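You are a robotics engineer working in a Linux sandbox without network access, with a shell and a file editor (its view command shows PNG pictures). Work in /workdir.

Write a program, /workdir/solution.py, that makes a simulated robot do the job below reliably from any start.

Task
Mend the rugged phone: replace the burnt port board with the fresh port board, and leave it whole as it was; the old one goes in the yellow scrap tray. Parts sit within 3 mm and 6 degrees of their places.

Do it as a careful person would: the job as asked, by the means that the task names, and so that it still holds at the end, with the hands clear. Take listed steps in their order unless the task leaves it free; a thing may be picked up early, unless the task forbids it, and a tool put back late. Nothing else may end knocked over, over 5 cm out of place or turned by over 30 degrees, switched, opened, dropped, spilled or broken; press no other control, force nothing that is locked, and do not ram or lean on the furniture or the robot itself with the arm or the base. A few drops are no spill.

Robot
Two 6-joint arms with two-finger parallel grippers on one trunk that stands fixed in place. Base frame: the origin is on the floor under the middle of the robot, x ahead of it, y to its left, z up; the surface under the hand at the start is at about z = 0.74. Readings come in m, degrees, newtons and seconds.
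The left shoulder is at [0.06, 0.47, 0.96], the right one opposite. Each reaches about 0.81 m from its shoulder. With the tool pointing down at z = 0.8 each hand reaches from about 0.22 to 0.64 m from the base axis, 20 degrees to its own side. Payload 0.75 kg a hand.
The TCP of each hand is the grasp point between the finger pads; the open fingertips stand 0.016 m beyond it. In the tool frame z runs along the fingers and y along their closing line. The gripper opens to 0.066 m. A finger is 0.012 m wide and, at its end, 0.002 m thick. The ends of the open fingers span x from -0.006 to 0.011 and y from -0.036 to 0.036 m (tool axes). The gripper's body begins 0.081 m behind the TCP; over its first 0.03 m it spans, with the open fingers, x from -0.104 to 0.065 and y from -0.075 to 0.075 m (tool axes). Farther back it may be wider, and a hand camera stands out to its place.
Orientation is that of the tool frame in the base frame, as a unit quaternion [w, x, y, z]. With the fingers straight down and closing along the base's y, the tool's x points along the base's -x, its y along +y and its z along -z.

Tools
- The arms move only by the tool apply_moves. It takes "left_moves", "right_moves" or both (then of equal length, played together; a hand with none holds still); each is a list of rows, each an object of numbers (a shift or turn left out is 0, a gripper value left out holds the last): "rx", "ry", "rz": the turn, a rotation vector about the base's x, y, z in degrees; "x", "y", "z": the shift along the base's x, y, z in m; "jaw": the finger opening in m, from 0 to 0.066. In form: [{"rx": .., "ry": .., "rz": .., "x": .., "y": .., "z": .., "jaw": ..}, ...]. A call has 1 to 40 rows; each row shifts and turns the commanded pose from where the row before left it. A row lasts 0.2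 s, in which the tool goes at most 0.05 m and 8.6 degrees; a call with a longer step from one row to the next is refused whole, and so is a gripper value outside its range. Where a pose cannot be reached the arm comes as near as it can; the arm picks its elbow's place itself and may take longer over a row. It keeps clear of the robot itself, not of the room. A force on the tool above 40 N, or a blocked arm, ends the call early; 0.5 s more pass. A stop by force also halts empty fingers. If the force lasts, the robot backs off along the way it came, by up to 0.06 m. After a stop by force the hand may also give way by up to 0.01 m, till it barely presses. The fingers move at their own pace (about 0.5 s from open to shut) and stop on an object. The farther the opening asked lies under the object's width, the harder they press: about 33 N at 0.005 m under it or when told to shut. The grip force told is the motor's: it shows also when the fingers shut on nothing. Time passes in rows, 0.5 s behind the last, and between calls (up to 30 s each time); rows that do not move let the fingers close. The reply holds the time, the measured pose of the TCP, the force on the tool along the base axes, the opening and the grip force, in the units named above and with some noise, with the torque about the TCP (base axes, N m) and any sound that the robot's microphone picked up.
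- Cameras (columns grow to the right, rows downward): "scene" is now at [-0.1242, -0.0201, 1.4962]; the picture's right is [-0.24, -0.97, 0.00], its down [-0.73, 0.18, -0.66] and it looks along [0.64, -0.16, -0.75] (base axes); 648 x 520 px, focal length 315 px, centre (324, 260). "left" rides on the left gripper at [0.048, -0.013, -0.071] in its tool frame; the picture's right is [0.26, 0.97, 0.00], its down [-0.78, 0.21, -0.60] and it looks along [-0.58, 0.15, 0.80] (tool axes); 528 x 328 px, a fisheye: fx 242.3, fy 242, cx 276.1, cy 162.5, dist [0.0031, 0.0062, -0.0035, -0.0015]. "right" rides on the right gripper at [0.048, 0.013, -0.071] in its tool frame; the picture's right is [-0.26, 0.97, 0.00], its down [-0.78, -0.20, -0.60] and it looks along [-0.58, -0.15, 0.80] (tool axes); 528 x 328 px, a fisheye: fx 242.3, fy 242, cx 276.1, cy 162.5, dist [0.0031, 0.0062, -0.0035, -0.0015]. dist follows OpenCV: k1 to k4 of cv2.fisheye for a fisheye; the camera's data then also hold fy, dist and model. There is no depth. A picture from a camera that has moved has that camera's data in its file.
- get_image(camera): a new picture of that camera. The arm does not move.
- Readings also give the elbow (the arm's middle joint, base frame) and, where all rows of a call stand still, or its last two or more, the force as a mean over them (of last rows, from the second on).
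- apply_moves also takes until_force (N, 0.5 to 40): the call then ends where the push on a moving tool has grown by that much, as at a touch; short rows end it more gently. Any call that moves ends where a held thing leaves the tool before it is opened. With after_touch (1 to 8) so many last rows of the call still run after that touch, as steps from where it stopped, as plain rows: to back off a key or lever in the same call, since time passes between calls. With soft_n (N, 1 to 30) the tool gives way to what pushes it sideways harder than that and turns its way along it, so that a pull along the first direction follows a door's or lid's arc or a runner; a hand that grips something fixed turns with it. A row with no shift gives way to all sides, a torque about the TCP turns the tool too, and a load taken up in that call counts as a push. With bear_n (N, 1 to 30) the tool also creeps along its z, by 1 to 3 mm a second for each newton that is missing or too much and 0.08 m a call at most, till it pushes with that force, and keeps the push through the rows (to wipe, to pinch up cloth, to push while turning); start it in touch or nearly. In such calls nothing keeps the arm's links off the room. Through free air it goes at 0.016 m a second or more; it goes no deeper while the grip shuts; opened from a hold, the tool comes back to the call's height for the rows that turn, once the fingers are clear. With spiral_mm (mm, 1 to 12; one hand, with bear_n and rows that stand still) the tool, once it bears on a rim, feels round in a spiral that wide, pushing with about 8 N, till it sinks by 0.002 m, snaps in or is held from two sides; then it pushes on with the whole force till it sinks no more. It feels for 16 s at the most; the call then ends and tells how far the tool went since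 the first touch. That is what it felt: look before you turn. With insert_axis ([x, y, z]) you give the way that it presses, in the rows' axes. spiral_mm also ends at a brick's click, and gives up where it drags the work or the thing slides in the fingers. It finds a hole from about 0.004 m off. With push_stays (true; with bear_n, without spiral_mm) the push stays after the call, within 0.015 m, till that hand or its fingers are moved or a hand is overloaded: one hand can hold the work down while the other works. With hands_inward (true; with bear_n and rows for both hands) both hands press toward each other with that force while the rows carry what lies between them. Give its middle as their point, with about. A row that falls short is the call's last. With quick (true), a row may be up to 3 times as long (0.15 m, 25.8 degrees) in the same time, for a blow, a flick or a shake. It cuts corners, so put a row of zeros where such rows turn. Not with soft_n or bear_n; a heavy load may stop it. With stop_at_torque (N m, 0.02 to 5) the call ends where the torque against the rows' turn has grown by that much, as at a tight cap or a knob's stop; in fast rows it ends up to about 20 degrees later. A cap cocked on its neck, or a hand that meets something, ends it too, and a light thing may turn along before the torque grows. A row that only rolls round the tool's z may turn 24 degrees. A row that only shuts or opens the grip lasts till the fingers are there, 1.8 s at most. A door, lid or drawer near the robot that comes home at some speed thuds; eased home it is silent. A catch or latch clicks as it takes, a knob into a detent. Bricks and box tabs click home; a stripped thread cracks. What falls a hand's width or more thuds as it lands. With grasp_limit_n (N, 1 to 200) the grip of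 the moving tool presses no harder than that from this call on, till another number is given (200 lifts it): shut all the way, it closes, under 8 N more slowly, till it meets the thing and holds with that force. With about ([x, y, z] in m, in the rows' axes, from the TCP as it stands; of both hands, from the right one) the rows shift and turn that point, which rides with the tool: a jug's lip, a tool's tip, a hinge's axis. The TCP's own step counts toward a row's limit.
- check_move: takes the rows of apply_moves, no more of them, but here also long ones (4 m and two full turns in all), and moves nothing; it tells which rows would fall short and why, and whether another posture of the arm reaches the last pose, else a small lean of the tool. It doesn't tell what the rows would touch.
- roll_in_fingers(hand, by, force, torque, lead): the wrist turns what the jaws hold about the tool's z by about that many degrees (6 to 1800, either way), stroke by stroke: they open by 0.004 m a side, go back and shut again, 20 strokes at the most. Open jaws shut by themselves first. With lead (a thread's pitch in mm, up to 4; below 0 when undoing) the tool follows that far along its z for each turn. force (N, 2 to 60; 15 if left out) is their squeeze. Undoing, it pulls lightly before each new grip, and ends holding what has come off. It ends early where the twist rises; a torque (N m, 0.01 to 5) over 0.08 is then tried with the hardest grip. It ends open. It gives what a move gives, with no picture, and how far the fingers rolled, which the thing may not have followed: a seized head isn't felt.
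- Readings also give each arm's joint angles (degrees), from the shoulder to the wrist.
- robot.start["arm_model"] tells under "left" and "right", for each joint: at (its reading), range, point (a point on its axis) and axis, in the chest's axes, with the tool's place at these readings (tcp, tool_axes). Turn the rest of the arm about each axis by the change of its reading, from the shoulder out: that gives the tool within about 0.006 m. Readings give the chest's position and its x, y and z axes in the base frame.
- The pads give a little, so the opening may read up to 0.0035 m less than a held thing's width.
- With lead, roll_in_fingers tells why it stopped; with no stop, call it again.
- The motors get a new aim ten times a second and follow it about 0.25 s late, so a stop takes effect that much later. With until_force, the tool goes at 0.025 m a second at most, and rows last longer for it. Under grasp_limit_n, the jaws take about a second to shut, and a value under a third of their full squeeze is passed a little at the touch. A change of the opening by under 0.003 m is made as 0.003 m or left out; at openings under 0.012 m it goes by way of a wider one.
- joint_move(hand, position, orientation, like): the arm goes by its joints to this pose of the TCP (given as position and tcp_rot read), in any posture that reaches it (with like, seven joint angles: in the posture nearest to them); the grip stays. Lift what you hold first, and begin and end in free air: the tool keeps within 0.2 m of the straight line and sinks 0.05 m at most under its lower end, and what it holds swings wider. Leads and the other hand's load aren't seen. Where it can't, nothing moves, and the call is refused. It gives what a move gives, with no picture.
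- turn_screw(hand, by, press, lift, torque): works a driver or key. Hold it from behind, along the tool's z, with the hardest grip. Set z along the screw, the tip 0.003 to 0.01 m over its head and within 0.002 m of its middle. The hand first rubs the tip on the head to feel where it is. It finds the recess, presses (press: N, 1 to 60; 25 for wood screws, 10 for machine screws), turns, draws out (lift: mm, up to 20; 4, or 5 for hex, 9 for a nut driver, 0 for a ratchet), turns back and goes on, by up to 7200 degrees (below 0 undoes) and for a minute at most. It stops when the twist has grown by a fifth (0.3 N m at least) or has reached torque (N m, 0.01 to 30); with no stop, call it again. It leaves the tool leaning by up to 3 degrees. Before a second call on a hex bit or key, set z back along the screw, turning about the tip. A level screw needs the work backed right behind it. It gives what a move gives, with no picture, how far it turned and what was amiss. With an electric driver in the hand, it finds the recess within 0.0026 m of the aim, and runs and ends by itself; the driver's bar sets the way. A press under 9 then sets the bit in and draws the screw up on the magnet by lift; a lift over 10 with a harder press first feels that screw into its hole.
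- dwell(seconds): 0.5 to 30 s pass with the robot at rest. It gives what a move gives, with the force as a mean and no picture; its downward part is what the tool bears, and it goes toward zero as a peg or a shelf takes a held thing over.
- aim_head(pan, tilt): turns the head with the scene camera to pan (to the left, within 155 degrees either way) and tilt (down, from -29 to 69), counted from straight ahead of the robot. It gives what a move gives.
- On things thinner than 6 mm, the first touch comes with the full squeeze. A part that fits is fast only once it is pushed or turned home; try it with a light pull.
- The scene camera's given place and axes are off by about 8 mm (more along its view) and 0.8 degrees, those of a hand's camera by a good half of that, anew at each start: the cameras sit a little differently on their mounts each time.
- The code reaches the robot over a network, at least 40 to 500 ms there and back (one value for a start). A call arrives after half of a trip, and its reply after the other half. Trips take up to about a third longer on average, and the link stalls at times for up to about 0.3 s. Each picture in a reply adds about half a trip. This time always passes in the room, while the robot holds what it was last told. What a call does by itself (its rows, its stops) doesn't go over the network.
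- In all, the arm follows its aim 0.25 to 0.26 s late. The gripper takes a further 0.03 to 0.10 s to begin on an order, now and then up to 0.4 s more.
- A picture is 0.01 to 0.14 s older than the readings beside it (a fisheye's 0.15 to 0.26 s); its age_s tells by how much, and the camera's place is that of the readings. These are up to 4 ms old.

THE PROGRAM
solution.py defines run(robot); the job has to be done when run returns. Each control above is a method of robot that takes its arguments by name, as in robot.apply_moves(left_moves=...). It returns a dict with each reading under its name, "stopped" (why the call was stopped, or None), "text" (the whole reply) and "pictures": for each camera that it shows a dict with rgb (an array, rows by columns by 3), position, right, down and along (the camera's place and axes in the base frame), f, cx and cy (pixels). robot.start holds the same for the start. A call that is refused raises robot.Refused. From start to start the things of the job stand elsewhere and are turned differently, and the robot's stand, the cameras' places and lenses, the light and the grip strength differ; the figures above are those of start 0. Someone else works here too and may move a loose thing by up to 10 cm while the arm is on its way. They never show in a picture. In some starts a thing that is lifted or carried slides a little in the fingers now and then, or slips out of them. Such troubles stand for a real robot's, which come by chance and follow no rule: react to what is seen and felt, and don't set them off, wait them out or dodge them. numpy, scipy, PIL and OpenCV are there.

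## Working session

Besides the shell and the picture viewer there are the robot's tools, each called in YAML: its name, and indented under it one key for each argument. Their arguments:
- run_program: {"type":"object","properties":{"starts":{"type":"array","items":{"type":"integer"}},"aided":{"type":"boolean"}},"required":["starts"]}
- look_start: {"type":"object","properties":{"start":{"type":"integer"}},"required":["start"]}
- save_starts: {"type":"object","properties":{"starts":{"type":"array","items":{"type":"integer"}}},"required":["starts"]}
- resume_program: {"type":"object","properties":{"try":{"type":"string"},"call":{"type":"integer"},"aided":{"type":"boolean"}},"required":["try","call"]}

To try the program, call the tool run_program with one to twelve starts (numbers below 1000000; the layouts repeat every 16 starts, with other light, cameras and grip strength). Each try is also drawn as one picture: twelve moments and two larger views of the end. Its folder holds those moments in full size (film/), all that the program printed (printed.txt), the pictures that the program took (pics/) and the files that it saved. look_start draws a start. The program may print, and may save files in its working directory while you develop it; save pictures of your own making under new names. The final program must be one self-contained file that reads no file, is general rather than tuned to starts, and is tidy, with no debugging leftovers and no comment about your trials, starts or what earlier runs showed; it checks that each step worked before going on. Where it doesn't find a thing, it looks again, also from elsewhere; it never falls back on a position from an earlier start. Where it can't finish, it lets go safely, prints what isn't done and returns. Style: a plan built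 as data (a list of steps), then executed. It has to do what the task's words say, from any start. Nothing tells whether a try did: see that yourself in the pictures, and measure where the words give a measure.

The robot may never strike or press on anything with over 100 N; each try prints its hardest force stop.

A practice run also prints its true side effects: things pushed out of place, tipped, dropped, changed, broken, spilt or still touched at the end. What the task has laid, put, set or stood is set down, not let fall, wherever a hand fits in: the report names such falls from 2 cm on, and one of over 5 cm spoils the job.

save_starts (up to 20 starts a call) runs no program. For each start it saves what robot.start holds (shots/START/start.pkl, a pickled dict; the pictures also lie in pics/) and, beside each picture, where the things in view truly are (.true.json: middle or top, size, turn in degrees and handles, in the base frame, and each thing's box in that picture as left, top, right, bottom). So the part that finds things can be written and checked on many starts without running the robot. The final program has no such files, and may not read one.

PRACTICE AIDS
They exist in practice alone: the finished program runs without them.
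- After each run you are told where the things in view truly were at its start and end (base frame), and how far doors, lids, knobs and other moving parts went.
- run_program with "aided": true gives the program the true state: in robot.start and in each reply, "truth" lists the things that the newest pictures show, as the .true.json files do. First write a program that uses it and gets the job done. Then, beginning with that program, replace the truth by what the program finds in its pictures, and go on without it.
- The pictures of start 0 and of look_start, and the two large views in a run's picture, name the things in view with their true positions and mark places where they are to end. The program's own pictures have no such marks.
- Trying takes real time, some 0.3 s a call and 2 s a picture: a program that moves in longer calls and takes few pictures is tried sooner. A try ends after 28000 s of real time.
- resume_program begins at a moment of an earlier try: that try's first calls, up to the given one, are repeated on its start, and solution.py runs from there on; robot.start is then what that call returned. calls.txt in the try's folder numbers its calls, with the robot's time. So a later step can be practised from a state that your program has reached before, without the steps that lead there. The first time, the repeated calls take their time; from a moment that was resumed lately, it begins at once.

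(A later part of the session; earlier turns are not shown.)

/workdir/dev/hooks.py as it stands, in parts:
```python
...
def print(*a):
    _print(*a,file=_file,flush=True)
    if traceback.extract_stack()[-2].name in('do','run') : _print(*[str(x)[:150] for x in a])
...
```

View /workdir/runs/065_start127/film.png

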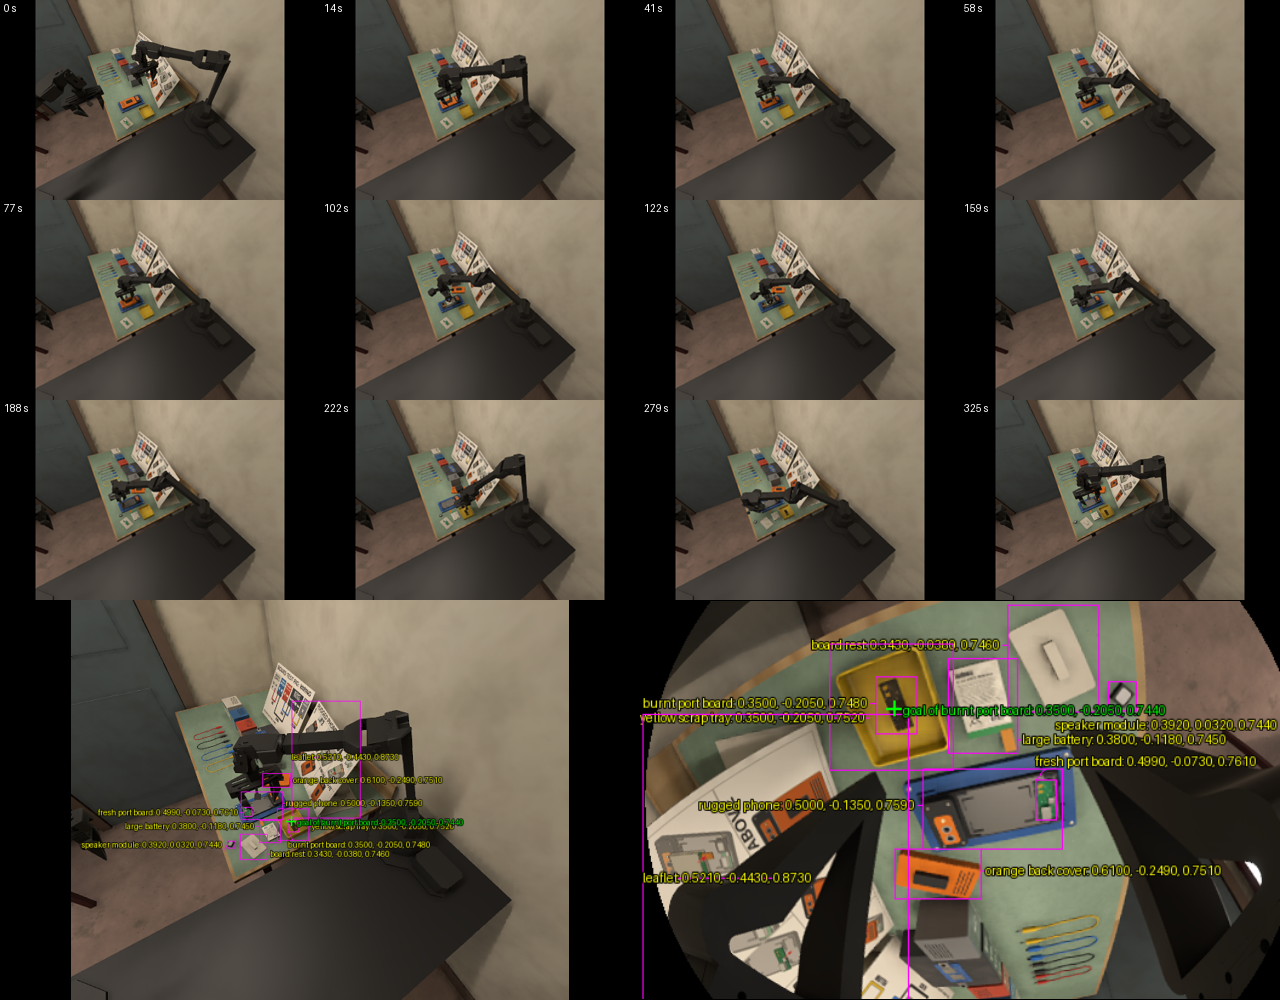

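View /workdir/runs/065_start133/film.png

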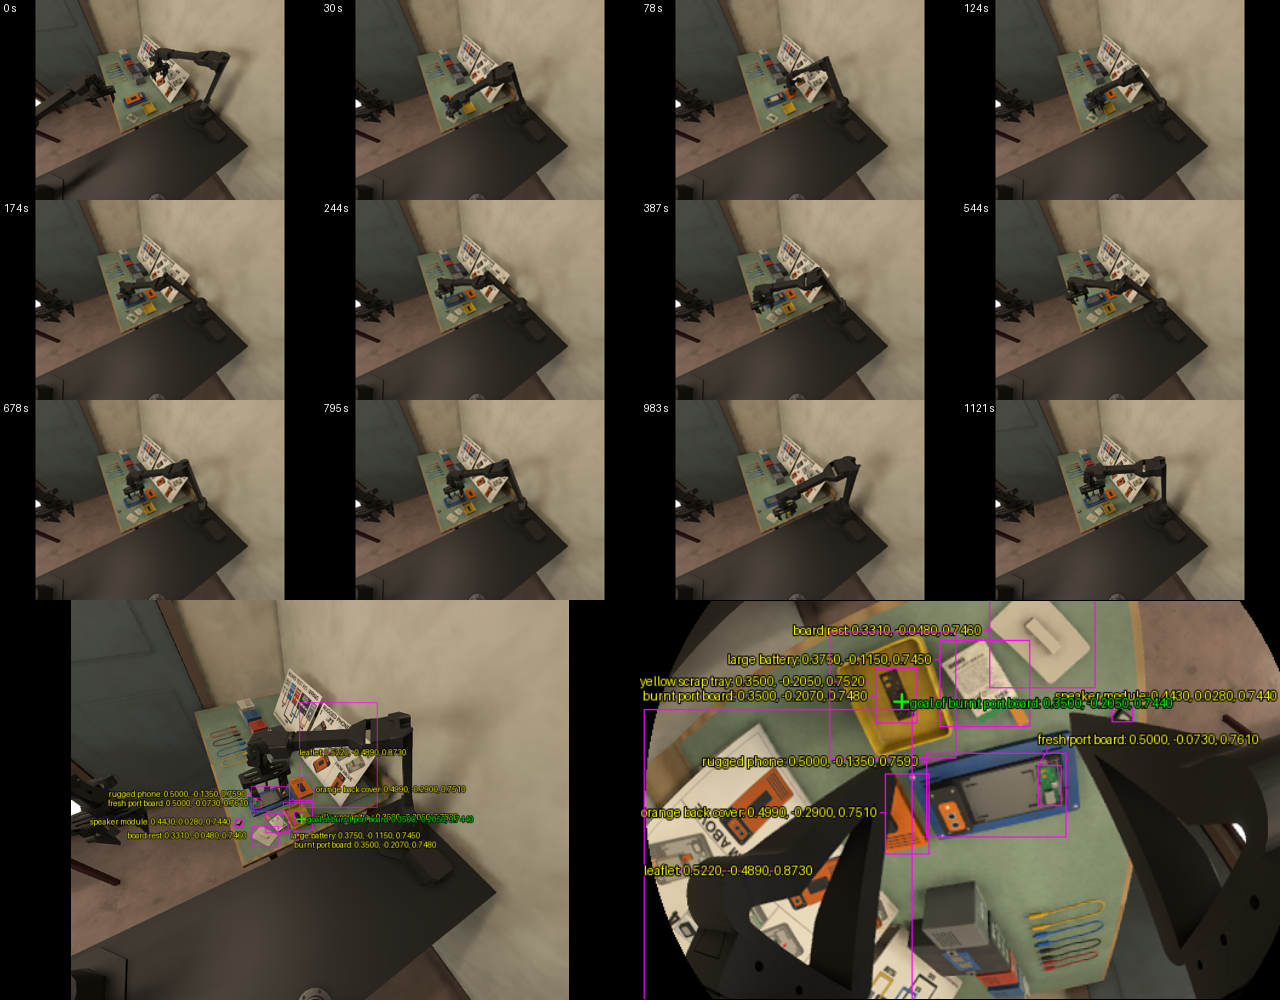

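```bash
cd /workdir && cat src/c_vision.py; ls runs/065_start127 runs/065_start127/pics | head -20; ls runs/065_start127/pics | tail -12; tail -25 runs/065_start127/calls.txt | cut -c1-150
```

```text
# ---------------------------------------------------------------- pictures

DARK_LEVEL = 15.0
LENS_CIRCLE = 262


class View:
    """One picture with its lens and the camera's pose."""

    def __init__(self, picture):
        self.rgb = np.ascontiguousarray(picture["rgb"])
        self.focal = np.array([picture["f"], picture.get("fy", picture["f"])])
        self.centre = np.array([picture["cx"], picture["cy"]])
        self.dist = picture.get("dist") if picture.get("model") == "fisheye" else None
        axes = np.array([picture["right"], picture["down"], picture["along"]]).T
        self.pose = pose(picture["position"], Rotation.from_matrix(axes).as_matrix())
        self.colour = self.rgb.astype(np.float32) + DARK_LEVEL
        self.clear = np.ones(self.rgb.shape[:2], np.uint8)
        if self.dist is not None:
            v, u = np.indices(self.clear.shape)
            self.clear[np.hypot(u - self.centre[0], v - self.centre[1]) > LENS_CIRCLE] = 0

    def _bend(self, angle):
        k, a2 = self.dist, angle * angle
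        return 1 + a2 * (k[0] + a2 * (k[1] + a2 * (k[2] + a2 * k[3])))

    def pixels(self, points):
        """Pixels of points given in the camera's frame."""
        xy, z = points[..., :2], points[..., 2:]
        if self.dist is None:
            return self.centre + self.focal * xy / np.maximum(z, 1e-6)
        radius = np.linalg.norm(xy, axis=-1, keepdims=True) + 1e-12
        angle = np.arctan2(radius, z)
        return self.centre + self.focal * xy / radius * angle * self._bend(angle)

    def project(self, points):
        return self.pixels(apply(inverse(self.pose), points))

    def rays(self, pixels):
        """Unit directions of pixels, in the camera's frame."""
        xy = (np.asarray(pixels, float) - self.centre) / self.focal
        radius = np.linalg.norm(xy, axis=-1, keepdims=True) + 1e-12
        angle = np.arctan(radius) if self.dist is None else radius
        for _ in range(0 if self.dist is None else 4):
            angle = radius / self._bend(angle)
        return np.concatenate([np.sin(angle) * xy / radius, np.cos(angle)], -1)

    def cover(self, solids):
        """A mask of what some convex solids cover, each given by its corners."""
        covered = np.zeros_like(self.clear)
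        for corners in solids:
            cv2.fillConvexPoly(covered, cv2.convexHull(self.project(corners).round().astype(np.int32)), 1)
        return cv2.dilate(covered, np.ones((3, 3), np.uint8))

    def hide(self, solids):
        self.clear = self.clear * (1 - self.cover(solids))

    def sees(self, pixels):
        return sample(self.clear, pixels, cv2.INTER_NEAREST) > 0


def sample(image, pixels, mode=cv2.INTER_LINEAR):
    """The image's values at an array of pixel places; zero outside of it."""
    flat = np.asarray(pixels, np.float32).reshape(-1, 2)
    padded = np.zeros(((len(flat) // 1024 + 1) * 1024, 2), np.float32)
    padded[:len(flat)] = flat
    values = cv2.remap(image, padded.reshape(-1, 1024, 2), None, mode)
    values = values.reshape(len(padded), *image.shape[2:])[:len(flat)]
    return values.reshape(np.shape(pixels)[:-1] + image.shape[2:])


# ---------------------------------------------------------------- shapes and their edges

SIDE_SHADE = 0.5
FAINT_STEP = 0.16
SEARCH_CELLS = 110
COLOUR_WEIGHT = np.eye(3) - 0.5 / 3
FIXED = spread(0, 0)
FLAT = spread((1, 1, 0), (0, 0, 1))
ASKEW = spread(4, 7)

Match = namedtuple("Match", "share count")
Marks = namedtuple("Marks", "points normals steps tangents", defaults=[None])


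def outline(width, length, radius):
    """Points 2 mm apart round a rectangle with rounded corners, and the tangents there."""
    def middles(run):
        count = max(round(run / (2 * MM)), 0)
        return (np.arange(count) + 0.5) / max(count, 1)

    points, tangents, half = [], [], np.array([width, length]) / 2
    for out in np.array([[1, 0], [0, 1], [-1, 0], [0, -1]]):
        along = np.array([-out[1], out[0]])
        run = 2 * (abs(along) @ half - radius)
        for share in middles(run):
            points.append(out * half + along * run * (share - 0.5))
            tangents.append(along)
        for a in middles(radius * np.pi / 2) * np.pi / 2:
            points.append((out + along) * (half - radius) + radius * (out * np.cos(a) + along * np.sin(a)))
            tangents.append(along * np.cos(a) - out * np.sin(a))
    return np.array(points), np.array(tangents)


class Shape:
    """A solid built of upright blocks, with points along its edges."""

    def __init__(self, name):
        self.name, self.grasp, blocks = name, GRASPS.get(name), SHAPES[name]
        solid = [block for block in blocks if "hollow" not in block]
        self.blocks = np.array([block[:7] for block in solid], float) * MM
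        self.colours = np.array([COLOURS[block[7]] for block in solid], float)
        points, tangents, self.solids = [], [], []
        for block in blocks:
            x, y, width, length, radius, bottom, top = np.array(block[:7]) * MM
            ring, along = outline(width, length, radius)
            rings = [np.c_[ring + (x, y), np.full(len(ring), z)] for z in (top, bottom)]
            self.solids.append(np.vstack(rings))
            for edge in rings[:0 if "plain" in block else 2 if "foot" in block else 1]:
                points.append(edge)
                tangents.append(np.c_[along, np.zeros(len(ring))])
        self.points, self.tangents = np.vstack(points), np.vstack(tangents)
        self.size = abs(np.vstack(self.solids)).max(0)
        self.blur, self.shade = (2, 1) if any("soft" in block for block in blocks) else (1, SIDE_SHADE)

    def cast(self, origin, rays):
        """Distance and colour of what each ray meets first."""
        x, y, width, length, radius, bottom, top = self.blocks.T
        half = np.c_[width, length, top - bottom] / 2
        start = origin - np.c_[x, y, (top + bottom) / 2]
        rays = np.where(abs(rays) < 1e-9, 1e-9, rays)
        middle, reach = -start / rays[:, None], half / abs(rays)[:, None]
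        enter, leave = middle - reach, (middle + reach).min(-1)
        depth, level = enter.max(-1), enter.argmax(-1) == 2
        depth[(depth > leave) | (leave < 0)] = np.inf
        i, j = np.nonzero(np.isfinite(depth))
        hit = start[j, :2] + rays[i, :2] * depth[i, j, None]
        inner = half[j, :2] - radius[j, None]
        corner = (abs(hit) > inner).all(1) & (np.linalg.norm(abs(hit) - inner, axis=1) > radius[j])
        i, j, off = i[corner], j[corner], (hit - np.sign(hit) * inner)[corner]
        a, b = (rays[i, :2] ** 2).sum(1), (off * rays[i, :2]).sum(1)
        root = b * b - a * ((off ** 2).sum(1) - radius[j] ** 2)
        farther = depth[i, j] - (b + np.sqrt(np.maximum(root, 0))) / a
        depth[i, j] = np.where((root > 0) & (b < 0) & (farther < leave[i, j]), farther, np.inf)
        level[i, j] = False
        rows, first = np.arange(len(rays)), depth.argmin(1)
        return depth[rows, first], self.colours[first] * np.where(level[rows, first], 1, self.shade)[:, None]


class Fingers:
    """The fingers at some opening, in the hand's frame, whose origin lies between their tips."""

    blur = 1

    def __init__(self, width):
        sides, half = [np.array([1, side, 1]) * MM for side in (-1, 1)], np.array([0, width / 2 / MM, 0])
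        points, tangents = [], []
        for side in sides:
            for start, end, count in FINGER_EDGES:
                points.append((np.linspace(start, end, count) + half) * side)
                tangents.append(np.tile(np.subtract(start, end) * side * side[1], (count, 1)))
        self.points, tangents = np.vstack(points), np.vstack(tangents)
        self.tangents = tangents / np.linalg.norm(tangents, axis=1, keepdims=True)
        cuts = np.array(FINGER_CUTS, float)
        cuts = np.vstack([np.linspace(cuts[0], cuts[1], 6)[:-1], cuts[1:]])
        rings = np.stack([cuts[:, [x, y, 0]] for x in (1, 2) for y in (3, 4)], 1) + half
        self.solids = [pair * side for side in sides for pair in np.concatenate([rings[1:], rings[:-1]], 1)]


class Body:
    """A shape at a pose in the work frame. While it is held, it is known by the marks on its face."""

    def __init__(self, shape, at, name=None):
        self.shape, self.pose, self.name, self.marks = shape, at, name, None

    @property
    def upright(self):
        return self.shape.name == self.name

    def solids(self):
        return [apply(self.pose, corners) for corners in self.shape.solids]


def cast(bodies, origin, rays):
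    """Distance and colour that the bodies, or the bench behind them, show along some rays."""
    depth, colour = np.full(len(rays), np.inf), np.tile(np.array(COLOURS["bench"], float), (len(rays), 1))
    for body in bodies:
        d, c = body.shape.cast(apply(inverse(body.pose), origin), rays @ body.pose[:3, :3])
        colour[d < depth] = c[d < depth]
        depth = np.minimum(depth, d)
    return depth, colour


def heights(bodies, places):
    """The height of the bodies, or of the bench, at some places."""
    origin = places.mean(0) + (0, 0, 50)
    rays = (places - origin) / np.linalg.norm(places - origin, axis=1, keepdims=True)
    return np.maximum(origin[2] + cast(bodies, origin, rays)[0] * rays[:, 2], BENCH_Z)


def shape_marks(view, body, bodies, anywhere=False):
    """The points on a body's edges that a view should show, with the step in colour across each."""
    local = inverse(view.pose) @ body.pose
    index = np.nonzero(view.sees(view.pixels(apply(local, body.shape.points))) | anywhere)[0]
    points, tangents = body.shape.points[index], body.shape.tangents[index]
    seen = apply(local, points)
    pixels = view.pixels(seen)
    along = view.pixels(apply(local, points + tangents * 0.1 * MM)) - pixels
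    normals = along[:, ::-1] * (1, -1) / (np.linalg.norm(along, axis=1, keepdims=True) + 1e-12)
    rays = view.rays(np.vstack([pixels, pixels + normals, pixels - normals]))
    depth, colour = cast(bodies, view.pose[:3, 3], rays @ view.pose[:3, :3].T)
    if isinstance(body.shape, Fingers):
        colour[2 * len(index):] = COLOURS["black"]
    tones = np.log(colour + DARK_LEVEL).reshape(3, -1, 3)
    steps = (tones[1] - tones[2]) @ COLOUR_WEIGHT
    keep = depth[:len(index)] > np.linalg.norm(seen, axis=1) - 0.3 * MM
    keep &= np.linalg.norm(steps, axis=1) > FAINT_STEP
    return Marks(points[keep], normals[keep], steps[keep], tangents[keep])


def face_marks(view, body):
    """The sharpest edges that a picture shows within a body's outline, as points on that body; None if too few."""
    def on_body(pixels):
        local = inverse(body.pose) @ view.pose
        rays = view.rays(pixels) @ local[:3, :3].T
        return local[:3, 3] + rays * body.shape.cast(local[:3, 3], rays)[0][:, None]

    inside = view.cover(body.solids())
    inside[inside > 0] = np.isfinite(on_body(np.argwhere(inside)[:, ::-1])[:, 2])
    inside = cv2.erode(inside, np.ones((7, 7), np.uint8)) * cv2.erode(view.clear, np.ones((3, 3), np.uint8))
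    tone = np.log(cv2.GaussianBlur(view.colour, (0, 0), 1.0))
    dx, dy = ((cv2.Sobel(tone.mean(2), -1, *order) * 1000).astype(np.int16) for order in ((1, 0), (0, 1)))
    v, u = np.nonzero(cv2.Canny(dx, dy, 350, 500, L2gradient=True) * inside)
    if len(v) < 40:
        return None
    pixels, normals = np.c_[u, v], np.c_[dx[v, u], dy[v, u]] / np.hypot(dx[v, u], dy[v, u])[:, None]
    steps = (sample(tone, pixels + 1.5 * normals) - sample(tone, pixels - 1.5 * normals)) @ COLOUR_WEIGHT
    sizes = np.linalg.norm(steps, axis=1)
    best = np.argsort(-sizes)[:min(400, (sizes > 0.35 * np.percentile(sizes, 90)).sum())]
    edges = Edges(view, body, Marks(on_body(pixels[best]), normals[best], steps[best]))
    edges.find(2)
    keep = (edges.weights > 0) & (abs(edges.errors()) < 1)
    return Marks(on_body(edges.targets[keep]), edges.normals[keep], steps[best][keep])


def edges_of(view, body, bodies):
    return Edges(view, body, body.marks or shape_marks(view, body, bodies))


class Edges:
    """The marks of a body in a view."""

    def __init__(self, view, body, marks):
        self.view, self.body, self.points, self.normals = view, body, marks.points, marks.normals
        self.pixels = view.project(apply(body.pose, self.points))
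        self.sizes = np.linalg.norm(marks.steps, axis=1)
        self.filters = (marks.steps / self.sizes[:, None]) @ COLOUR_WEIGHT

    def find(self, reach):
        """Seek each edge along its normal; notes its place and how strong it is there."""
        view, offsets = self.view, np.arange(-2 * reach - 4, 2 * reach + 5) / 2
        across = self.pixels[:, None] + offsets[:, None] * self.normals[:, None]
        along = self.normals[:, None, ::-1] * (1, -1)
        colours = sum(sample(view.colour, across + s * along) for s in (-1, 0, 1)) / 3 + 1e-3
        steps = (colours[:, 4:] + colours[:, 3:-1] - colours[:, 1:-3] - colours[:, :-4]) * 0.75
        clear, offsets, colours = view.sees(across), offsets[2:-2], colours[:, 2:-2]
        steps[~(clear[:, 4:] & clear[:, :-4])] = 0
        rise = np.einsum("nkc,nc->nk", steps / np.maximum(colours, DARK_LEVEL), self.filters)
        peak = (rise[:, 1:-1] >= rise[:, 2:]) & (rise[:, 1:-1] > rise[:, :-2])
        merit = np.minimum(rise[:, 1:-1] / self.sizes[:, None], 0.8) * (1 - 0.4 * abs(offsets[1:-1]) / reach)
        rows, best = np.arange(len(rise)), np.where(peak, merit, -1).argmax(1) + 1
        strength = rise[rows, best] * peak[rows, best - 1]
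        self.weights = (strength > np.maximum(0.2 * self.sizes, FAINT_STEP / 2)) * np.clip(strength / 0.5, 0, 1)
        plain = np.einsum("nkc,nc->nk", steps, self.filters / np.maximum(colours[rows, best], DARK_LEVEL))
        near = abs(np.arange(len(offsets)) - best[:, None]) <= 2
        best = np.where(near, plain, -np.inf)[:, 1:-1].argmax(1) + 1
        low, top, high = plain[rows, best - 1], plain[rows, best], plain[rows, best + 1]
        fine = np.clip((high - low) / np.maximum(2 * (2 * top - low - high), 1e-6), -1, 1) / 2
        self.targets = self.pixels + (offsets[best] + fine)[:, None] * self.normals

    def errors(self):
        return ((self.view.project(apply(self.body.pose, self.points)) - self.targets) * self.normals).sum(1)

    def scores(self, steps, blur, by_camera=False):
        """How well the picture shows the edges after each of some steps of the body, or turns of the camera."""
        view, local, scores = self.view, inverse(self.view.pose) @ self.body.pose, []
        tone, across = np.log(cv2.GaussianBlur(view.colour, (0, 0), blur)), self.normals * blur * 1.3
        for chunk in np.array_split(steps, len(steps) // 1000 + 1):
            turns = Rotation.from_rotvec(chunk[:, 3:]).as_matrix()
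            pixels = view.pixels(apply(local, self.points) @ turns if by_camera else
                                 apply(local, self.points @ turns.transpose(0, 2, 1) + chunk[:, None, :3]))
            rise = np.einsum("knc,nc->kn", sample(tone, pixels + across) - sample(tone, pixels - across), self.filters)
            clear = view.sees(pixels + 1.5 * across) & view.sees(pixels - 1.5 * across)
            scores.append((np.clip(rise / self.sizes, -0.3, 0.6) * clear).sum(1))
        return np.concatenate(scores)


def slopes(view, local, points, normals):
    """How far points move along their normals in the picture as their frame is nudged."""
    seen = apply(local, points)
    pixels = view.pixels(seen)
    rates = np.stack([((view.pixels(seen + axis * 1e-6) - pixels) * normals).sum(1) / 1e-6
                      for axis in local[:3, :3].T], 1)
    return np.c_[rates, np.cross(points, rates)]


def fit(views, bodies, loose, reaches=(6, 4, 2, 2), priors=None):
    """Move the cameras and the bodies in loose, each within its doubt, till their edges meet the pictures'.

    Returns, for each of these bodies, the share of its edge points that agree and the number in sight.
    """
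    things, fitted = list(loose), [thing for thing in loose if thing not in views]
    priors = [(priors or {}).get(thing, thing.pose) for thing in things]
    sigma = np.concatenate([np.maximum(loose[thing], 1e-7) for thing in things])
    for reach in reaches:
        edges = [edges_of(view, body, bodies) for view in views for body in fitted]
        for e in edges:
            e.find(max(reach, 2 * e.body.shape.blur))
        for width in (reach, reach / 2, max(reach / 3, 0.8), max(reach / 4, 0.6)):
            matrix = np.diag(sigma ** -2)
            vector = np.concatenate([as_step(inverse(p) @ t.pose) for p, t in zip(priors, things)]) / sigma ** 2
            for e in edges:
                errors, local = e.errors(), inverse(e.view.pose) @ e.body.pose
                rows = np.zeros((len(errors), len(sigma)))
                for k, thing in enumerate(things):
                    if thing is e.body:
                        rows[:, 6 * k:6 * k + 6] = slopes(e.view, local, e.points, e.normals)
                    elif thing is e.view:
                        rows[:, 6 * k:6 * k + 6] = -slopes(e.view, np.eye(4), apply(local, e.points), e.normals)
                weights = e.weights / (e.body.shape.blur ** 2 + (errors / width) ** 2) ** 2
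                matrix += rows.T @ (rows * weights[:, None])
                vector += rows.T @ (errors * weights)
            for thing, step in zip(things, -np.linalg.solve(matrix, vector).reshape(-1, 6)):
                thing.pose = thing.pose @ nudge(step)
    agree = {body: np.concatenate([(abs(e.errors()) < 1.2 * body.shape.blur) & (e.weights > 0)
                                   for e in edges if e.body is body]) for body in fitted}
    return {body: Match(a.sum() / max(len(a), 1), len(a)) for body, a in agree.items()}


def best_step(steps, scores):
    """The step with the highest score; of steps that are nearly as good, the shortest."""
    lengths = ((steps / np.maximum(abs(steps).max(0), 1e-9)) ** 2).sum(1)
    return nudge(steps[(scores - 0.02 * lengths * (abs(scores).max() + 1)).argmax()])


def snap(view, bodies, marks, steps):
    """Turn the camera by that of some steps after which the edges of the bodies in marks show best."""
    scores = sum(edges_of(view, body, bodies).scores(steps, 2.0, by_camera=True) for body in marks)
    view.pose = view.pose @ best_step(steps, scores)


def scan(views, bodies, body, steps):
    """Move a body by that of some steps, in its own frame, after which its edges show best."""
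    scores = sum(edges_of(view, body, bodies).scores(steps, 1.5) for view in views)
    body.pose = body.pose @ best_step(steps, scores)


def seek(view, shape, likely, turned=180):
    """The level poses, best first, at which a picture shows a shape's edges. Those near a likely one count more."""
    cell = np.clip(shape.size[:2].min() / 12, 1.4 * MM, 4 * MM)
    margin, span = int(np.linalg.norm(shape.size[:2]) / cell) + 3, 2 * SEARCH_CELLS + 1
    area = grid(*[(SEARCH_CELLS + margin + 0.5) * cell] * 2, cell) + likely[:3, 3]
    ways = np.linalg.norm(area - likely[:3, 3], axis=-1)[margin:-margin, margin:-margin]
    tone, plans, found = np.log(cv2.GaussianBlur(view.colour, (0, 0), 0.7)), {}, []
    for height in set(shape.points[:, 2]):
        pixels = view.project(area + (0, 0, height))
        plan = np.where(view.sees(pixels)[..., None], sample(tone, pixels), np.nan)
        plans[height] = cv2.GaussianBlur(plan, (3, 3), 0)
    for yaw in range(-turned, turned, 6):
        body = Body(shape, likely @ flat_pose(0, 0, 0, yaw))
        scores = -np.float32(ways / (16 * cell) + 4 * abs(yaw) / turned)
        marks, rotation = shape_marks(view, body, [body], anywhere=True), body.pose[:2, :2].T
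        edges = Edges(view, body, marks)
        places = edges.points[:, :2] @ rotation / cell + margin
        sides = marks.tangents[:, 1::-1] * (-1.3, 1.3) @ rotation
        for k in np.linspace(0, len(places) - 1, 70).astype(int):
            corners = np.rint([places[k] + sides[k], places[k] - sides[k]]).astype(int)
            one, other = (plans[edges.points[k, 2]][y:y + span, x:x + span] for x, y in corners)
            rise = cv2.transform(one - other, edges.filters[k:k + 1] / edges.sizes[k])
            scores += np.nan_to_num(np.clip(rise, -0.3, 0.5))
        for _ in range(3):
            _, score, _, (column, row) = cv2.minMaxLoc(scores)
            cv2.circle(scores, (column, row), margin // 2, -99, -1)
            found.append((score, pose(area[row + margin, column + margin], body.pose[:3, :3])))
    best = []
    for _, at in sorted(found, key=lambda entry: -entry[0]):
        steps = [gap(at, other) for other in best]
        if len(best) < 6 and all(np.linalg.norm(step[:2]) > 15 * MM or abs(step[5]) > 45 * DEG for step in steps):
            best.append(at)
    return best
runs/065_start127:
calls.txt
film
film.png
pics
printed.txt
solution.py

runs/065_start127/pics:
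000_left.json
000_left.png
000_right.json
000_right.png
000_scene.json
000_scene.png
006_right.json
006_right.png
007_scene.json
007_scene.png
009_right.json
213_right.json
213_right.png
216_right.json
216_right.png
223_right.json
223_right.png
227_right.json
227_right.png
230_right.json
230_right.png
233_right.json
233_right.png
185 279.1 s joint_move
186 280.6 s apply_moves
187 282.3 s apply_moves
188 283.6 s apply_moves
189 286.7 s apply_moves
190 286.9 s get_image
191 292.6 s apply_moves
192 295.7 s apply_moves
193 295.9 s get_image
194 301.5 s apply_moves
195 306.2 s apply_moves
196 306.4 s get_image
197 308.6 s apply_moves
198 310.7 s apply_moves
199 310.9 s get_image
200 313.9 s joint_move
201 314.8 s joint_move
202 315.8 s joint_move
203 316.8 s joint_move
204 317.7 s joint_move
205 318.7 s joint_move
206 319.6 s joint_move
207 320.6 s joint_move
208 321.7 s apply_moves
209 324.9 s apply_moves
```

```bash
cd /workdir && grep -H "isn't where\|can't be found\|out of reach" runs/0[4-6]*/printed.txt | sort | uniq -c | cut -c1-150 | tail -50; cat dev/replay.py; cat dev/hooks.py; cat dev/drops.py; cat dev/res.py
```

```text
      4 runs/045_start48/printed.txt:take the cover off: the cover can't be found
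      4 runs/046_start0/printed.txt:take the speaker out: a pose is out of reach
      4 runs/046_start1/printed.txt:take the cover off: the cover isn't where it was
      4 runs/046_start4/printed.txt:take the speaker out: a pose is out of reach
      1 runs/046_start5/printed.txt:put the burnt board in the tray: the burnt board isn't where it was
      4 runs/046_start5/printed.txt:put the speaker back: a pose is out of reach
      1 runs/046_start5/printed.txt:put the speaker back: the speaker isn't where it was
      4 runs/047_start10/printed.txt:take the cover off: a pose is out of reach
      2 runs/047_start7/printed.txt:put the burnt board in the tray: the burnt board isn't where it was
      4 runs/047_start8/printed.txt:press the cover home: a pose is out of reach
      4 runs/047_start9/printed.txt:take the cover off: a pose is out of reach
      1 runs/048_start12/printed.txt:put the speaker back: the speaker isn't where it was
      1 runs/049_start63/printed.txt:put the battery back: the battery isn't where it was
      1 runs/050_start68/printed.txt:put the speaker back: the speaker isn't where it was
      1 runs/050_start69/printed.txt:put the speaker back: the speaker isn't where it was
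      1 runs/051_start78/printed.txt:put the battery back: the battery isn't where it was
      4 runs/051_start87/printed.txt:take the speaker out: the speaker isn't where it was
      1 runs/052_start7/printed.txt:take the speaker out: the speaker isn't where it was
      1 runs/053_start11/printed.txt:take the speaker out: the speaker isn't where it was
      1 runs/053_start11/printed.txt:tumble failed a pose is out of reach
      1 runs/053_start5/printed.txt:take the speaker out: the speaker isn't where it was
      2 runs/053_start5/printed.txt:tumble failed a pose is out of reach
      1 runs/054_start13/printed.txt:take the speaker out: a pose is out of reach
      1 runs/054_start2/printed.txt:tumble failed a pose is out of reach
      2 runs/054_start3/printed.txt:take the speaker out: the speaker isn't where it was
      1 runs/054_start3/printed.txt:tumble failed a pose is out of reach
      4 runs/058_start3/printed.txt:put the fresh board in: a pose is out of reach
      1 runs/058_start6/printed.txt:put the fresh board in: the fresh board isn't where it was
      5 runs/059_start95/printed.txt:press the cover home: the cover isn't where it was
      1 runs/059_start95/printed.txt:take the cover off: the cover isn't where it was
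      5 runs/060_start95/printed.txt:press the cover home: the cover isn't where it was
      1 runs/061_start100/printed.txt:put the battery back: the battery isn't where it was
      1 runs/064_start2/printed.txt:take the speaker out: the speaker isn't where it was
      1 runs/065_start127/printed.txt:put the speaker back: the speaker isn't where it was
      7 runs/065_start127/printed.txt:put the speaker back: the speaker lies out of reach
      1 runs/065_start132/printed.txt:put the battery back: the battery isn't where it was
      7 runs/065_start133/printed.txt:put the speaker back: the speaker can't be found
      1 runs/065_start133/printed.txt:put the speaker back: the speaker isn't where it was
"""Replay the looks of a logged run through the present Hand.look: usage replay.py run [first last] ; prints corrections."""
import sys
exec(open('/workdir/dev/dv.py').read())
np.set_printoptions(precision=1,suppress=True,linewidth=200)
S=spread(1,1)
def replay(run,first=0,last=10**6,verbose=True,skip=()):
    D=pickle.load(open(f'/workdir/runs/{run}/looks.pkl','rb')); LL=D['looks']
    class R: pass
    r=R(); h=Hand.__new__(Hand); h.robot=r; b=h.bench=Bench(); b.middle=LL[0]['middle']
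    a=h.arm=R(); a.chain=Chain({'arm_model':D['model'],'chest position':[0,0,0.96]})
    h.fixes=[]; h.mount=LL[0]['mount']; h.matches={}; out=[]
    for i,L in enumerate(LL[:last+1]):
        if i in skip: continue
        a.read,a.width=L['read'],L['width']; a.joints=a.chain.posture(a.read)
        if a.joints is None: continue
        a.jacobian=a.chain.forward(a.joints)[1]
        if i<first or i==0:
            h.correction=L['correction']
            h.note_fix() if hasattr(h,'note_fix') else h.fixes.append((a.read,h.correction))
            continue
        pic=dict(L['pic']); pic['rgb']=cv2.imdecode(pic['rgb'],1); r.get_image=lambda camera:{'pictures':{'right':pic}}
        b.things={n:Body(b.shapes[d if isinstance(d,str) else n],at,n) for n,(at,d) in L['things'].items()}
        h.held=b.things.get(L['held']); h.grip=L['grip']; h.follow=lambda v:Match(0,0); h.feel=lambda:None
        unsure=b.things.get(UNSURE.get(run)) if L['tag']=='examine' else None
        h.look(unsure=unsure)
        M=[m for m in h.matches.values() if m.count>=12]; share=sum(m.share*m.count for m in M)/max(sum(m.count for m in M),1)
        out.append((i,L['tag'],h.correction/S,L['correction']/S,share))
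        if verbose: print(i,L['tag'],h.correction/S,'was',L['correction']/S,' '.join(f'{t.name[:4]}:{m.share:.2f}/{m.count}' for t,m in h.matches.items() if m.count>=12))
    return out
UNSURE={'060_start95':'cover'}
if __name__=='__main__':
    replay(sys.argv[1],*map(int,sys.argv[2:4]))


# ---- dev hooks
import pickle, time, traceback
np.set_printoptions(precision=2, suppress=True, linewidth=220)
LOG=[]; SET=[]; JOB=[]
_print=print; _file=open('log.txt','w')
def print(*a):
    _print(*a,file=_file,flush=True)
    if traceback.extract_stack()[-2].name in('do','run') : _print(*[str(x)[:150] for x in a])
def mm(t): return as_step(t)/spread(1,1)
KEY={'fresh board':'fresh port board','burnt board':'burnt port board','speaker':'speaker module','battery':'large battery','cover':'orange back cover','phone':'rugged phone','tray':'yellow scrap tray','board rest':'board rest'}
def _wrap(cls,name,f):
    old=getattr(cls,name); setattr(cls,name,lambda self,*a,**k: f(old,self,*a,**k))
class Spy:
    def __init__(s,r): s.r=r; s.last=None; s.truth=None; s.calls=0
    def __getattr__(s,n):
        f=getattr(s.r,n)
        if n in('start','Refused'): return f
        def g(**k):
            s.calls+=1; out=f(**k)
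            s.force=out.get('right_force',getattr(s,'__dict__').get('force'))
            if n=='get_image': s.last=out['pictures'][k['camera']]; s.truth=out.get('truth')
            for l in out.get('text','').splitlines():
                if l.startswith('heard'): print('      ',l)
            if out.get('stopped'): print('       STOP',out['stopped'])
            return out
        return g
def _look(old,h,**k):
    c=h.correction; g=h.grip; t=time.process_time(); v=old(h,**k); T=h.bench.things; ph=inverse(T['phone'].pose)
    who=[f.name for f in traceback.extract_stack()[:-2] if f.name not in('<lambda>','_look','look','sight','attempt','do','_do','run','<module>')][-1]
    print(f'{h.arm.time:5.0f} #{h.robot.calls} L{len(LOG)} {who} tips',mm(ph@h.pose)[:3].round(1),'dc',((h.correction-c)/spread(1,1)).round(1),' '.join(f'{b.name[:4]}:{m.share:.2f}/{m.count}' for b,m in h.matches.items() if m.count>=12))
    if h.held: print('        ','SLID' if not np.allclose(g,h.grip,atol=1e-6) else 'held',mm(inverse(h.grip))[:3].round(1),'at',mm(ph@h.held.pose).round(1),'w',h.arm.width,[(t['centre'],t['yaw'],t['tilt']) for t in h.robot.truth or [] if t['name']==KEY[h.held.name]] or '')
    record(h,v,who); return v
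def record(h,v,tag):
    pic=dict(h.robot.last); pic['rgb']=cv2.imencode('.png',pic['rgb'])[1]
    LOG.append(dict(tag=tag,call=h.robot.calls,pic=pic,pose=v.pose,truth=h.robot.truth,things={n:(b.pose.copy(),b.shape.name) for n,b in h.bench.things.items()},read=h.arm.read,width=h.arm.width,mount=h.mount,correction=h.correction,held=h.held and h.held.name,grip=h.grip,heard=list(h.arm.heard),middle=h.bench.middle,last_seen=dict(h.bench.last_seen)))
_wrap(Hand,'look',_look)
def _settle(old,a,target,frame,within,tries):
    SET.clear(); SET.append((target,frame)); old(a,target,frame,within,tries)
    if len(SET)>1: print('         settle',' '.join(SET[1:]),'->',(gap(target@frame,a.read@frame)/spread(1,1)).round(1),'wind %.1f'%(np.linalg.norm(a.jacobian[:3]@(a.offset-a.free_offset))/MM))
    SET.clear()
_wrap(Arm,'settle',_settle)
def _mv(tag):
    def f(old,a,*args):
        if SET: SET.append(tag+'%.1f,%.1f,%.1f,%.1f'%tuple((gap(SET[0][0]@SET[0][1],a.read@SET[0][1])/spread(1,1))[[0,1,2,5]]))
        old(a,*args)
    return f
_wrap(Arm,'hop',_mv('H')); _wrap(Arm,'trim',_mv(''))
def _push(old,a,step,rows=1):
    old(a,step,rows)
    if not SET: print('         push',(np.asarray(step)[[2,5]]/(MM,DEG)).round(1) if len(step)==6 else [0.0],'read',(a.read[:3,3]/MM).round(1),'twist',a.twist,'w',a.width,a.robot.force)
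_wrap(Arm,'push',_push)
def _do(old,j,step):
    print(f'== {step.words} (t={j.arm.time:.0f}, call {j.robot.calls})'); return old(j,step)
_wrap(Job,'do',_do)
def _refit(old,b,view,body):
    m=old(b,view,body); print('         '+old.__name__,body.name,f'{m.share:.2f}/{m.count}' if isinstance(m,Match) else f'{m:.2f}/0',mm(inverse(b.things['phone'].pose)@body.pose).round(1),[(t['centre'],t['yaw'],t['tilt']) for t in JOB[0].robot.truth or [] if t['name']==KEY[body.name] and old.__name__!='refit'] or ''); return m
Bench._plain_refit=Bench.refit; _wrap(Bench,'refit',_refit); _wrap(Bench,'refit_askew',_refit)
def _locate(old,b,view,name,*a):
    r=old(b,view,name,*a); print('      locate',r and b.things[name].shape.name,r and mm(b.things[name].pose).round(1)); return r
_wrap(Bench,'locate',_locate)
def _tell(old,b,views,body):
    f=b.refit; b.refit=lambda v,x: Bench._plain_refit(b,v,x); old(b,views,body); del b.refit
    print('      FORM',body.shape.name,round(yaw_of(body.pose)),[(t['centre'],t['yaw'],t['tilt']) for t in JOB[0].robot.truth or [] if t['name']==KEY[body.name]])
_wrap(Bench,'tell_form',_tell)
def _letgo(old,h,at):
    if h.held: print('         RELEASE',h.held.name,(gap(h.held.pose,at)/spread(1,1)).round(2))
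    old(h,at)
_wrap(Hand,'let_go',_letgo)
def _cal(old,h,p):
    r=old(h,p); print('      mount',r,(gap(h.mount,MOUNT)/spread(1,1)).round(1)); return r
_wrap(Hand,'calibrate',_cal)
def _mp(old,b,view,*a):
    r=old(b,view,*a); print('      match_phone',None if r is None else mm(r).round(1)); return r
_wrap(Bench,'match_phone',_mp)
def _init(old,j,robot): old(j,robot); JOB.append(j)
_wrap(Job,'__init__',_init)
_run=run
def save():
    j=JOB[0]; pickle.dump(dict(looks=LOG,clearance=j.bench.clearance,model=j.robot.start['arm_model'],scene=getattr(j,'scene',None) and j.scene.pose),open('looks.pkl','wb'))
def resume(robot,run,index):
    D=pickle.load(open(f'/workdir/runs/{run}/looks.pkl','rb')); L=D['looks'][index]; robot.start['arm_model']=D['model']
    j=Job(Spy(robot)); b,h=j.bench,j.hand; b.clearance,b.middle,b.last_seen=D['clearance'],L['middle'],L['last_seen']
    for n,(at,d) in L['things'].items(): b.things[n]=Body(b.shapes[d if isinstance(d,str) else n],at,n)
    h.mount,h.correction,j.arm.heard=L['mount'],L['correction'],L['heard']
    ch=j.arm.chain
    for l in D['looks'][:index+1]:
        q=ch.posture(l['read'])
        if q is not None: h.fixes.append(Fix(l['read'],np.c_[ch.forward(q)[1]*JOINT_ERROR,np.diag(FRAME_ERROR)],l['correction']))
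    if L['held']: h.held,h.grip=b.things[L['held']],L['grip']
    j.arm.anchor(); return j
def run(robot):
    try: main(Spy(robot))
    except Exception: print(traceback.format_exc()); _print('DEV CRASH',traceback.format_exc()[-250:])
    finally: save()
main=_run


# ---- dev: injected drops
import random
RNG=random.Random(); DROP=dict(count=None,done=set(),step=None,chance=0.85,most=1)
def _hold(old,h,body):
    old(h,body)
    DROP['count']=RNG.randint(8,30) if DROP['step'] not in DROP['done'] and RNG.random()<DROP['chance'] else None
    DROP['done'].add(DROP['step'])
_wrap(Hand,'hold',_hold)
def _do2(old,j,step): DROP['step']=step.words; return old(j,step)
_wrap(Job,'do',_do2)
def _play(old,a,rows,**o):
    j=JOB[0]; h=j.hand
    if h.held and DROP['count'] is not None and not o and not (h.held.name=='cover' and j.clipped()) and not any('jaw' in r for r in rows):
        if DROP['count']<len(rows):
            k=DROP['count']; DROP['count']=None
            r=[dict(x) for x in rows[:k+1]]; r[-1]['jaw']=min(a.width+0.008,0.066)
            old(a,r+[STILL]); old(a,[{'jaw':0.0}])
            print('      DROP',h.held.name,'at',mm(inverse(j.bench.things['phone'].pose)@h.pose@h.grip).round(0),'w',a.width)
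            raise Trouble('the arm was stopped (injected)')
        DROP['count']-=len(rows)
    old(a,rows,**o)
_wrap(Arm,'play_rows',_play)
def _lose(old,b,name):
    print('      lose',name); old(b,name)
_wrap(Bench,'lose',_lose)
def _find(old,j,name):
    known=name in j.bench.things
    try: body=old(j,name)
    except Trouble as t:
        print('      NOTFOUND',name,[(t['centre'],t['yaw'],t['tilt']) for L in LOG[-11:] for t in L['truth'] or [] if t['name']==KEY[name] and 'centre' in t][:1])
        if 'found' in str(t): raise SystemError('stop')
        raise
    if not known: print('      FOUND',name,mm(body.pose).round(1),[(t['centre'],t['yaw'],t['tilt']) for t in j.robot.truth or [] if t['name']==KEY[name] and 'centre' in t])
    return body
_wrap(Job,'find',_find)


def main(robot):
    j=resume(robot.r,'054_start3',8); a=j.arm; D=pickle.load(open('/workdir/runs/054_start3/looks.pkl','rb')); gripped=D['looks'][8]['read']
    def tell(tag):
        j.robot.get_image(camera='right')
        _print(tag,(gap(a.read,gripped)/spread(1,1)).round(1),a.twist,j.robot.force,[(t['centre'],t['yaw'],t['tilt']) for t in j.robot.truth if t['name']=='rugged phone'])
    tell('start'); rise=a.read[2,3]-gripped[2,3]
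    a.glide(raised(gripped, rise), raised(gripped, -5 * MM), stride=0.002, free=False); tell('down')
    for t in [(0,0,-5),(0,0,-5),(0,5,0),(0,5,0),(0,-15,0),(0,-5,0),(0,10,0),(5,0,0),(-10,0,0)]:
        a.push(np.array(t)*MM,rows=2); tell(t)
```

```bash
cd /workdir && cat > /tmp/w.py <<'E'
import json,glob,sys,numpy as np
for r in sys.argv[1:]:
    print(r)
    for f in sorted(glob.glob(f'runs/{r}/pics/*_right.json')):
        d=json.load(open(f))
        p=np.array(d['position']); a=np.array(d['along']); 
        print(f[-14:-11], np.round(p,3), end=' | ')
    print()
E
python3 /tmp/w.py 065_start127 | cut -c1-4000
```

```text
065_start127
000 [ 0.299 -0.222  1.13 ] | 006 [ 0.299 -0.222  1.13 ] | 009 [ 0.278 -0.105  1.035] | 010 [ 0.278 -0.105  1.035] | 015 [ 0.208 -0.024  0.945] | 019 [ 0.289 -0.036  0.868] | 021 [ 0.254 -0.062  0.868] | 025 [ 0.454 -0.109  0.893] | 027 [ 0.456 -0.108  0.869] | 030 [ 0.456 -0.107  0.869] | 032 [ 0.455 -0.106  0.861] | 048 [ 0.456 -0.106  0.857] | 063 [ 0.454 -0.106  0.87 ] | 068 [ 0.574 -0.222  0.89 ] | 071 [ 0.576 -0.221  0.847] | 073 [ 0.576 -0.221  0.841] | 077 [ 0.576 -0.221  0.879] | 082 [ 0.484 -0.168  0.883] | 084 [ 0.485 -0.169  0.86 ] | 087 [ 0.484 -0.169  0.858] | 089 [ 0.482 -0.17   0.848] | 099 [ 0.484 -0.17   0.844] | 101 [ 0.484 -0.17   0.856] | 105 [ 0.323 -0.099  0.873] | 107 [ 0.322 -0.1    0.834] | 109 [ 0.322 -0.1    0.829] | 113 [ 0.323 -0.099  0.883] | 116 [ 0.426 -0.053  0.876] | 119 [ 0.424 -0.054  0.846] | 120 [ 0.424 -0.054  0.846] | 122 [ 0.423 -0.054  0.84 ] | 130 [ 0.423 -0.054  0.839] | 132 [ 0.423 -0.052  0.854] | 136 [0.388 0.038 0.864] | 138 [0.39  0.036 0.828] | 141 [0.389 0.036 0.821] | 144 [0.39  0.036 0.877] | 148 [ 0.446 -0.057  0.868] | 150 [ 0.447 -0.056  0.84 ] | 151 [ 0.447 -0.056  0.84 ] |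 153 [ 0.447 -0.056  0.833] | 162 [ 0.447 -0.056  0.832] | 164 [ 0.446 -0.056  0.846] | 168 [ 0.294 -0.186  0.862] | 170 [ 0.293 -0.19   0.823] | 172 [ 0.296 -0.188  0.819] | 176 [ 0.296 -0.188  0.867] | 177 [ 0.296 -0.188  0.867] | 180 [ 0.288 -0.035  0.863] | 182 [ 0.286 -0.034  0.834] | 183 [ 0.286 -0.034  0.834] | 186 [ 0.286 -0.035  0.829] | 191 [ 0.286 -0.034  0.828] | 193 [ 0.287 -0.033  0.844] | 197 [ 0.443 -0.059  0.862] | 199 [ 0.445 -0.058  0.837] | 205 [ 0.445 -0.057  0.837] | 211 [ 0.446 -0.056  0.866] | 213 [ 0.408 -0.074  0.868] | 216 [0.39  0.037 0.87 ] | 223 [0.284 0.003 0.948] | 227 [ 0.34  -0.121  0.947] | 230 [0.391 0.054 0.89 ] | 233 [0.346 0.072 0.893] | 
```

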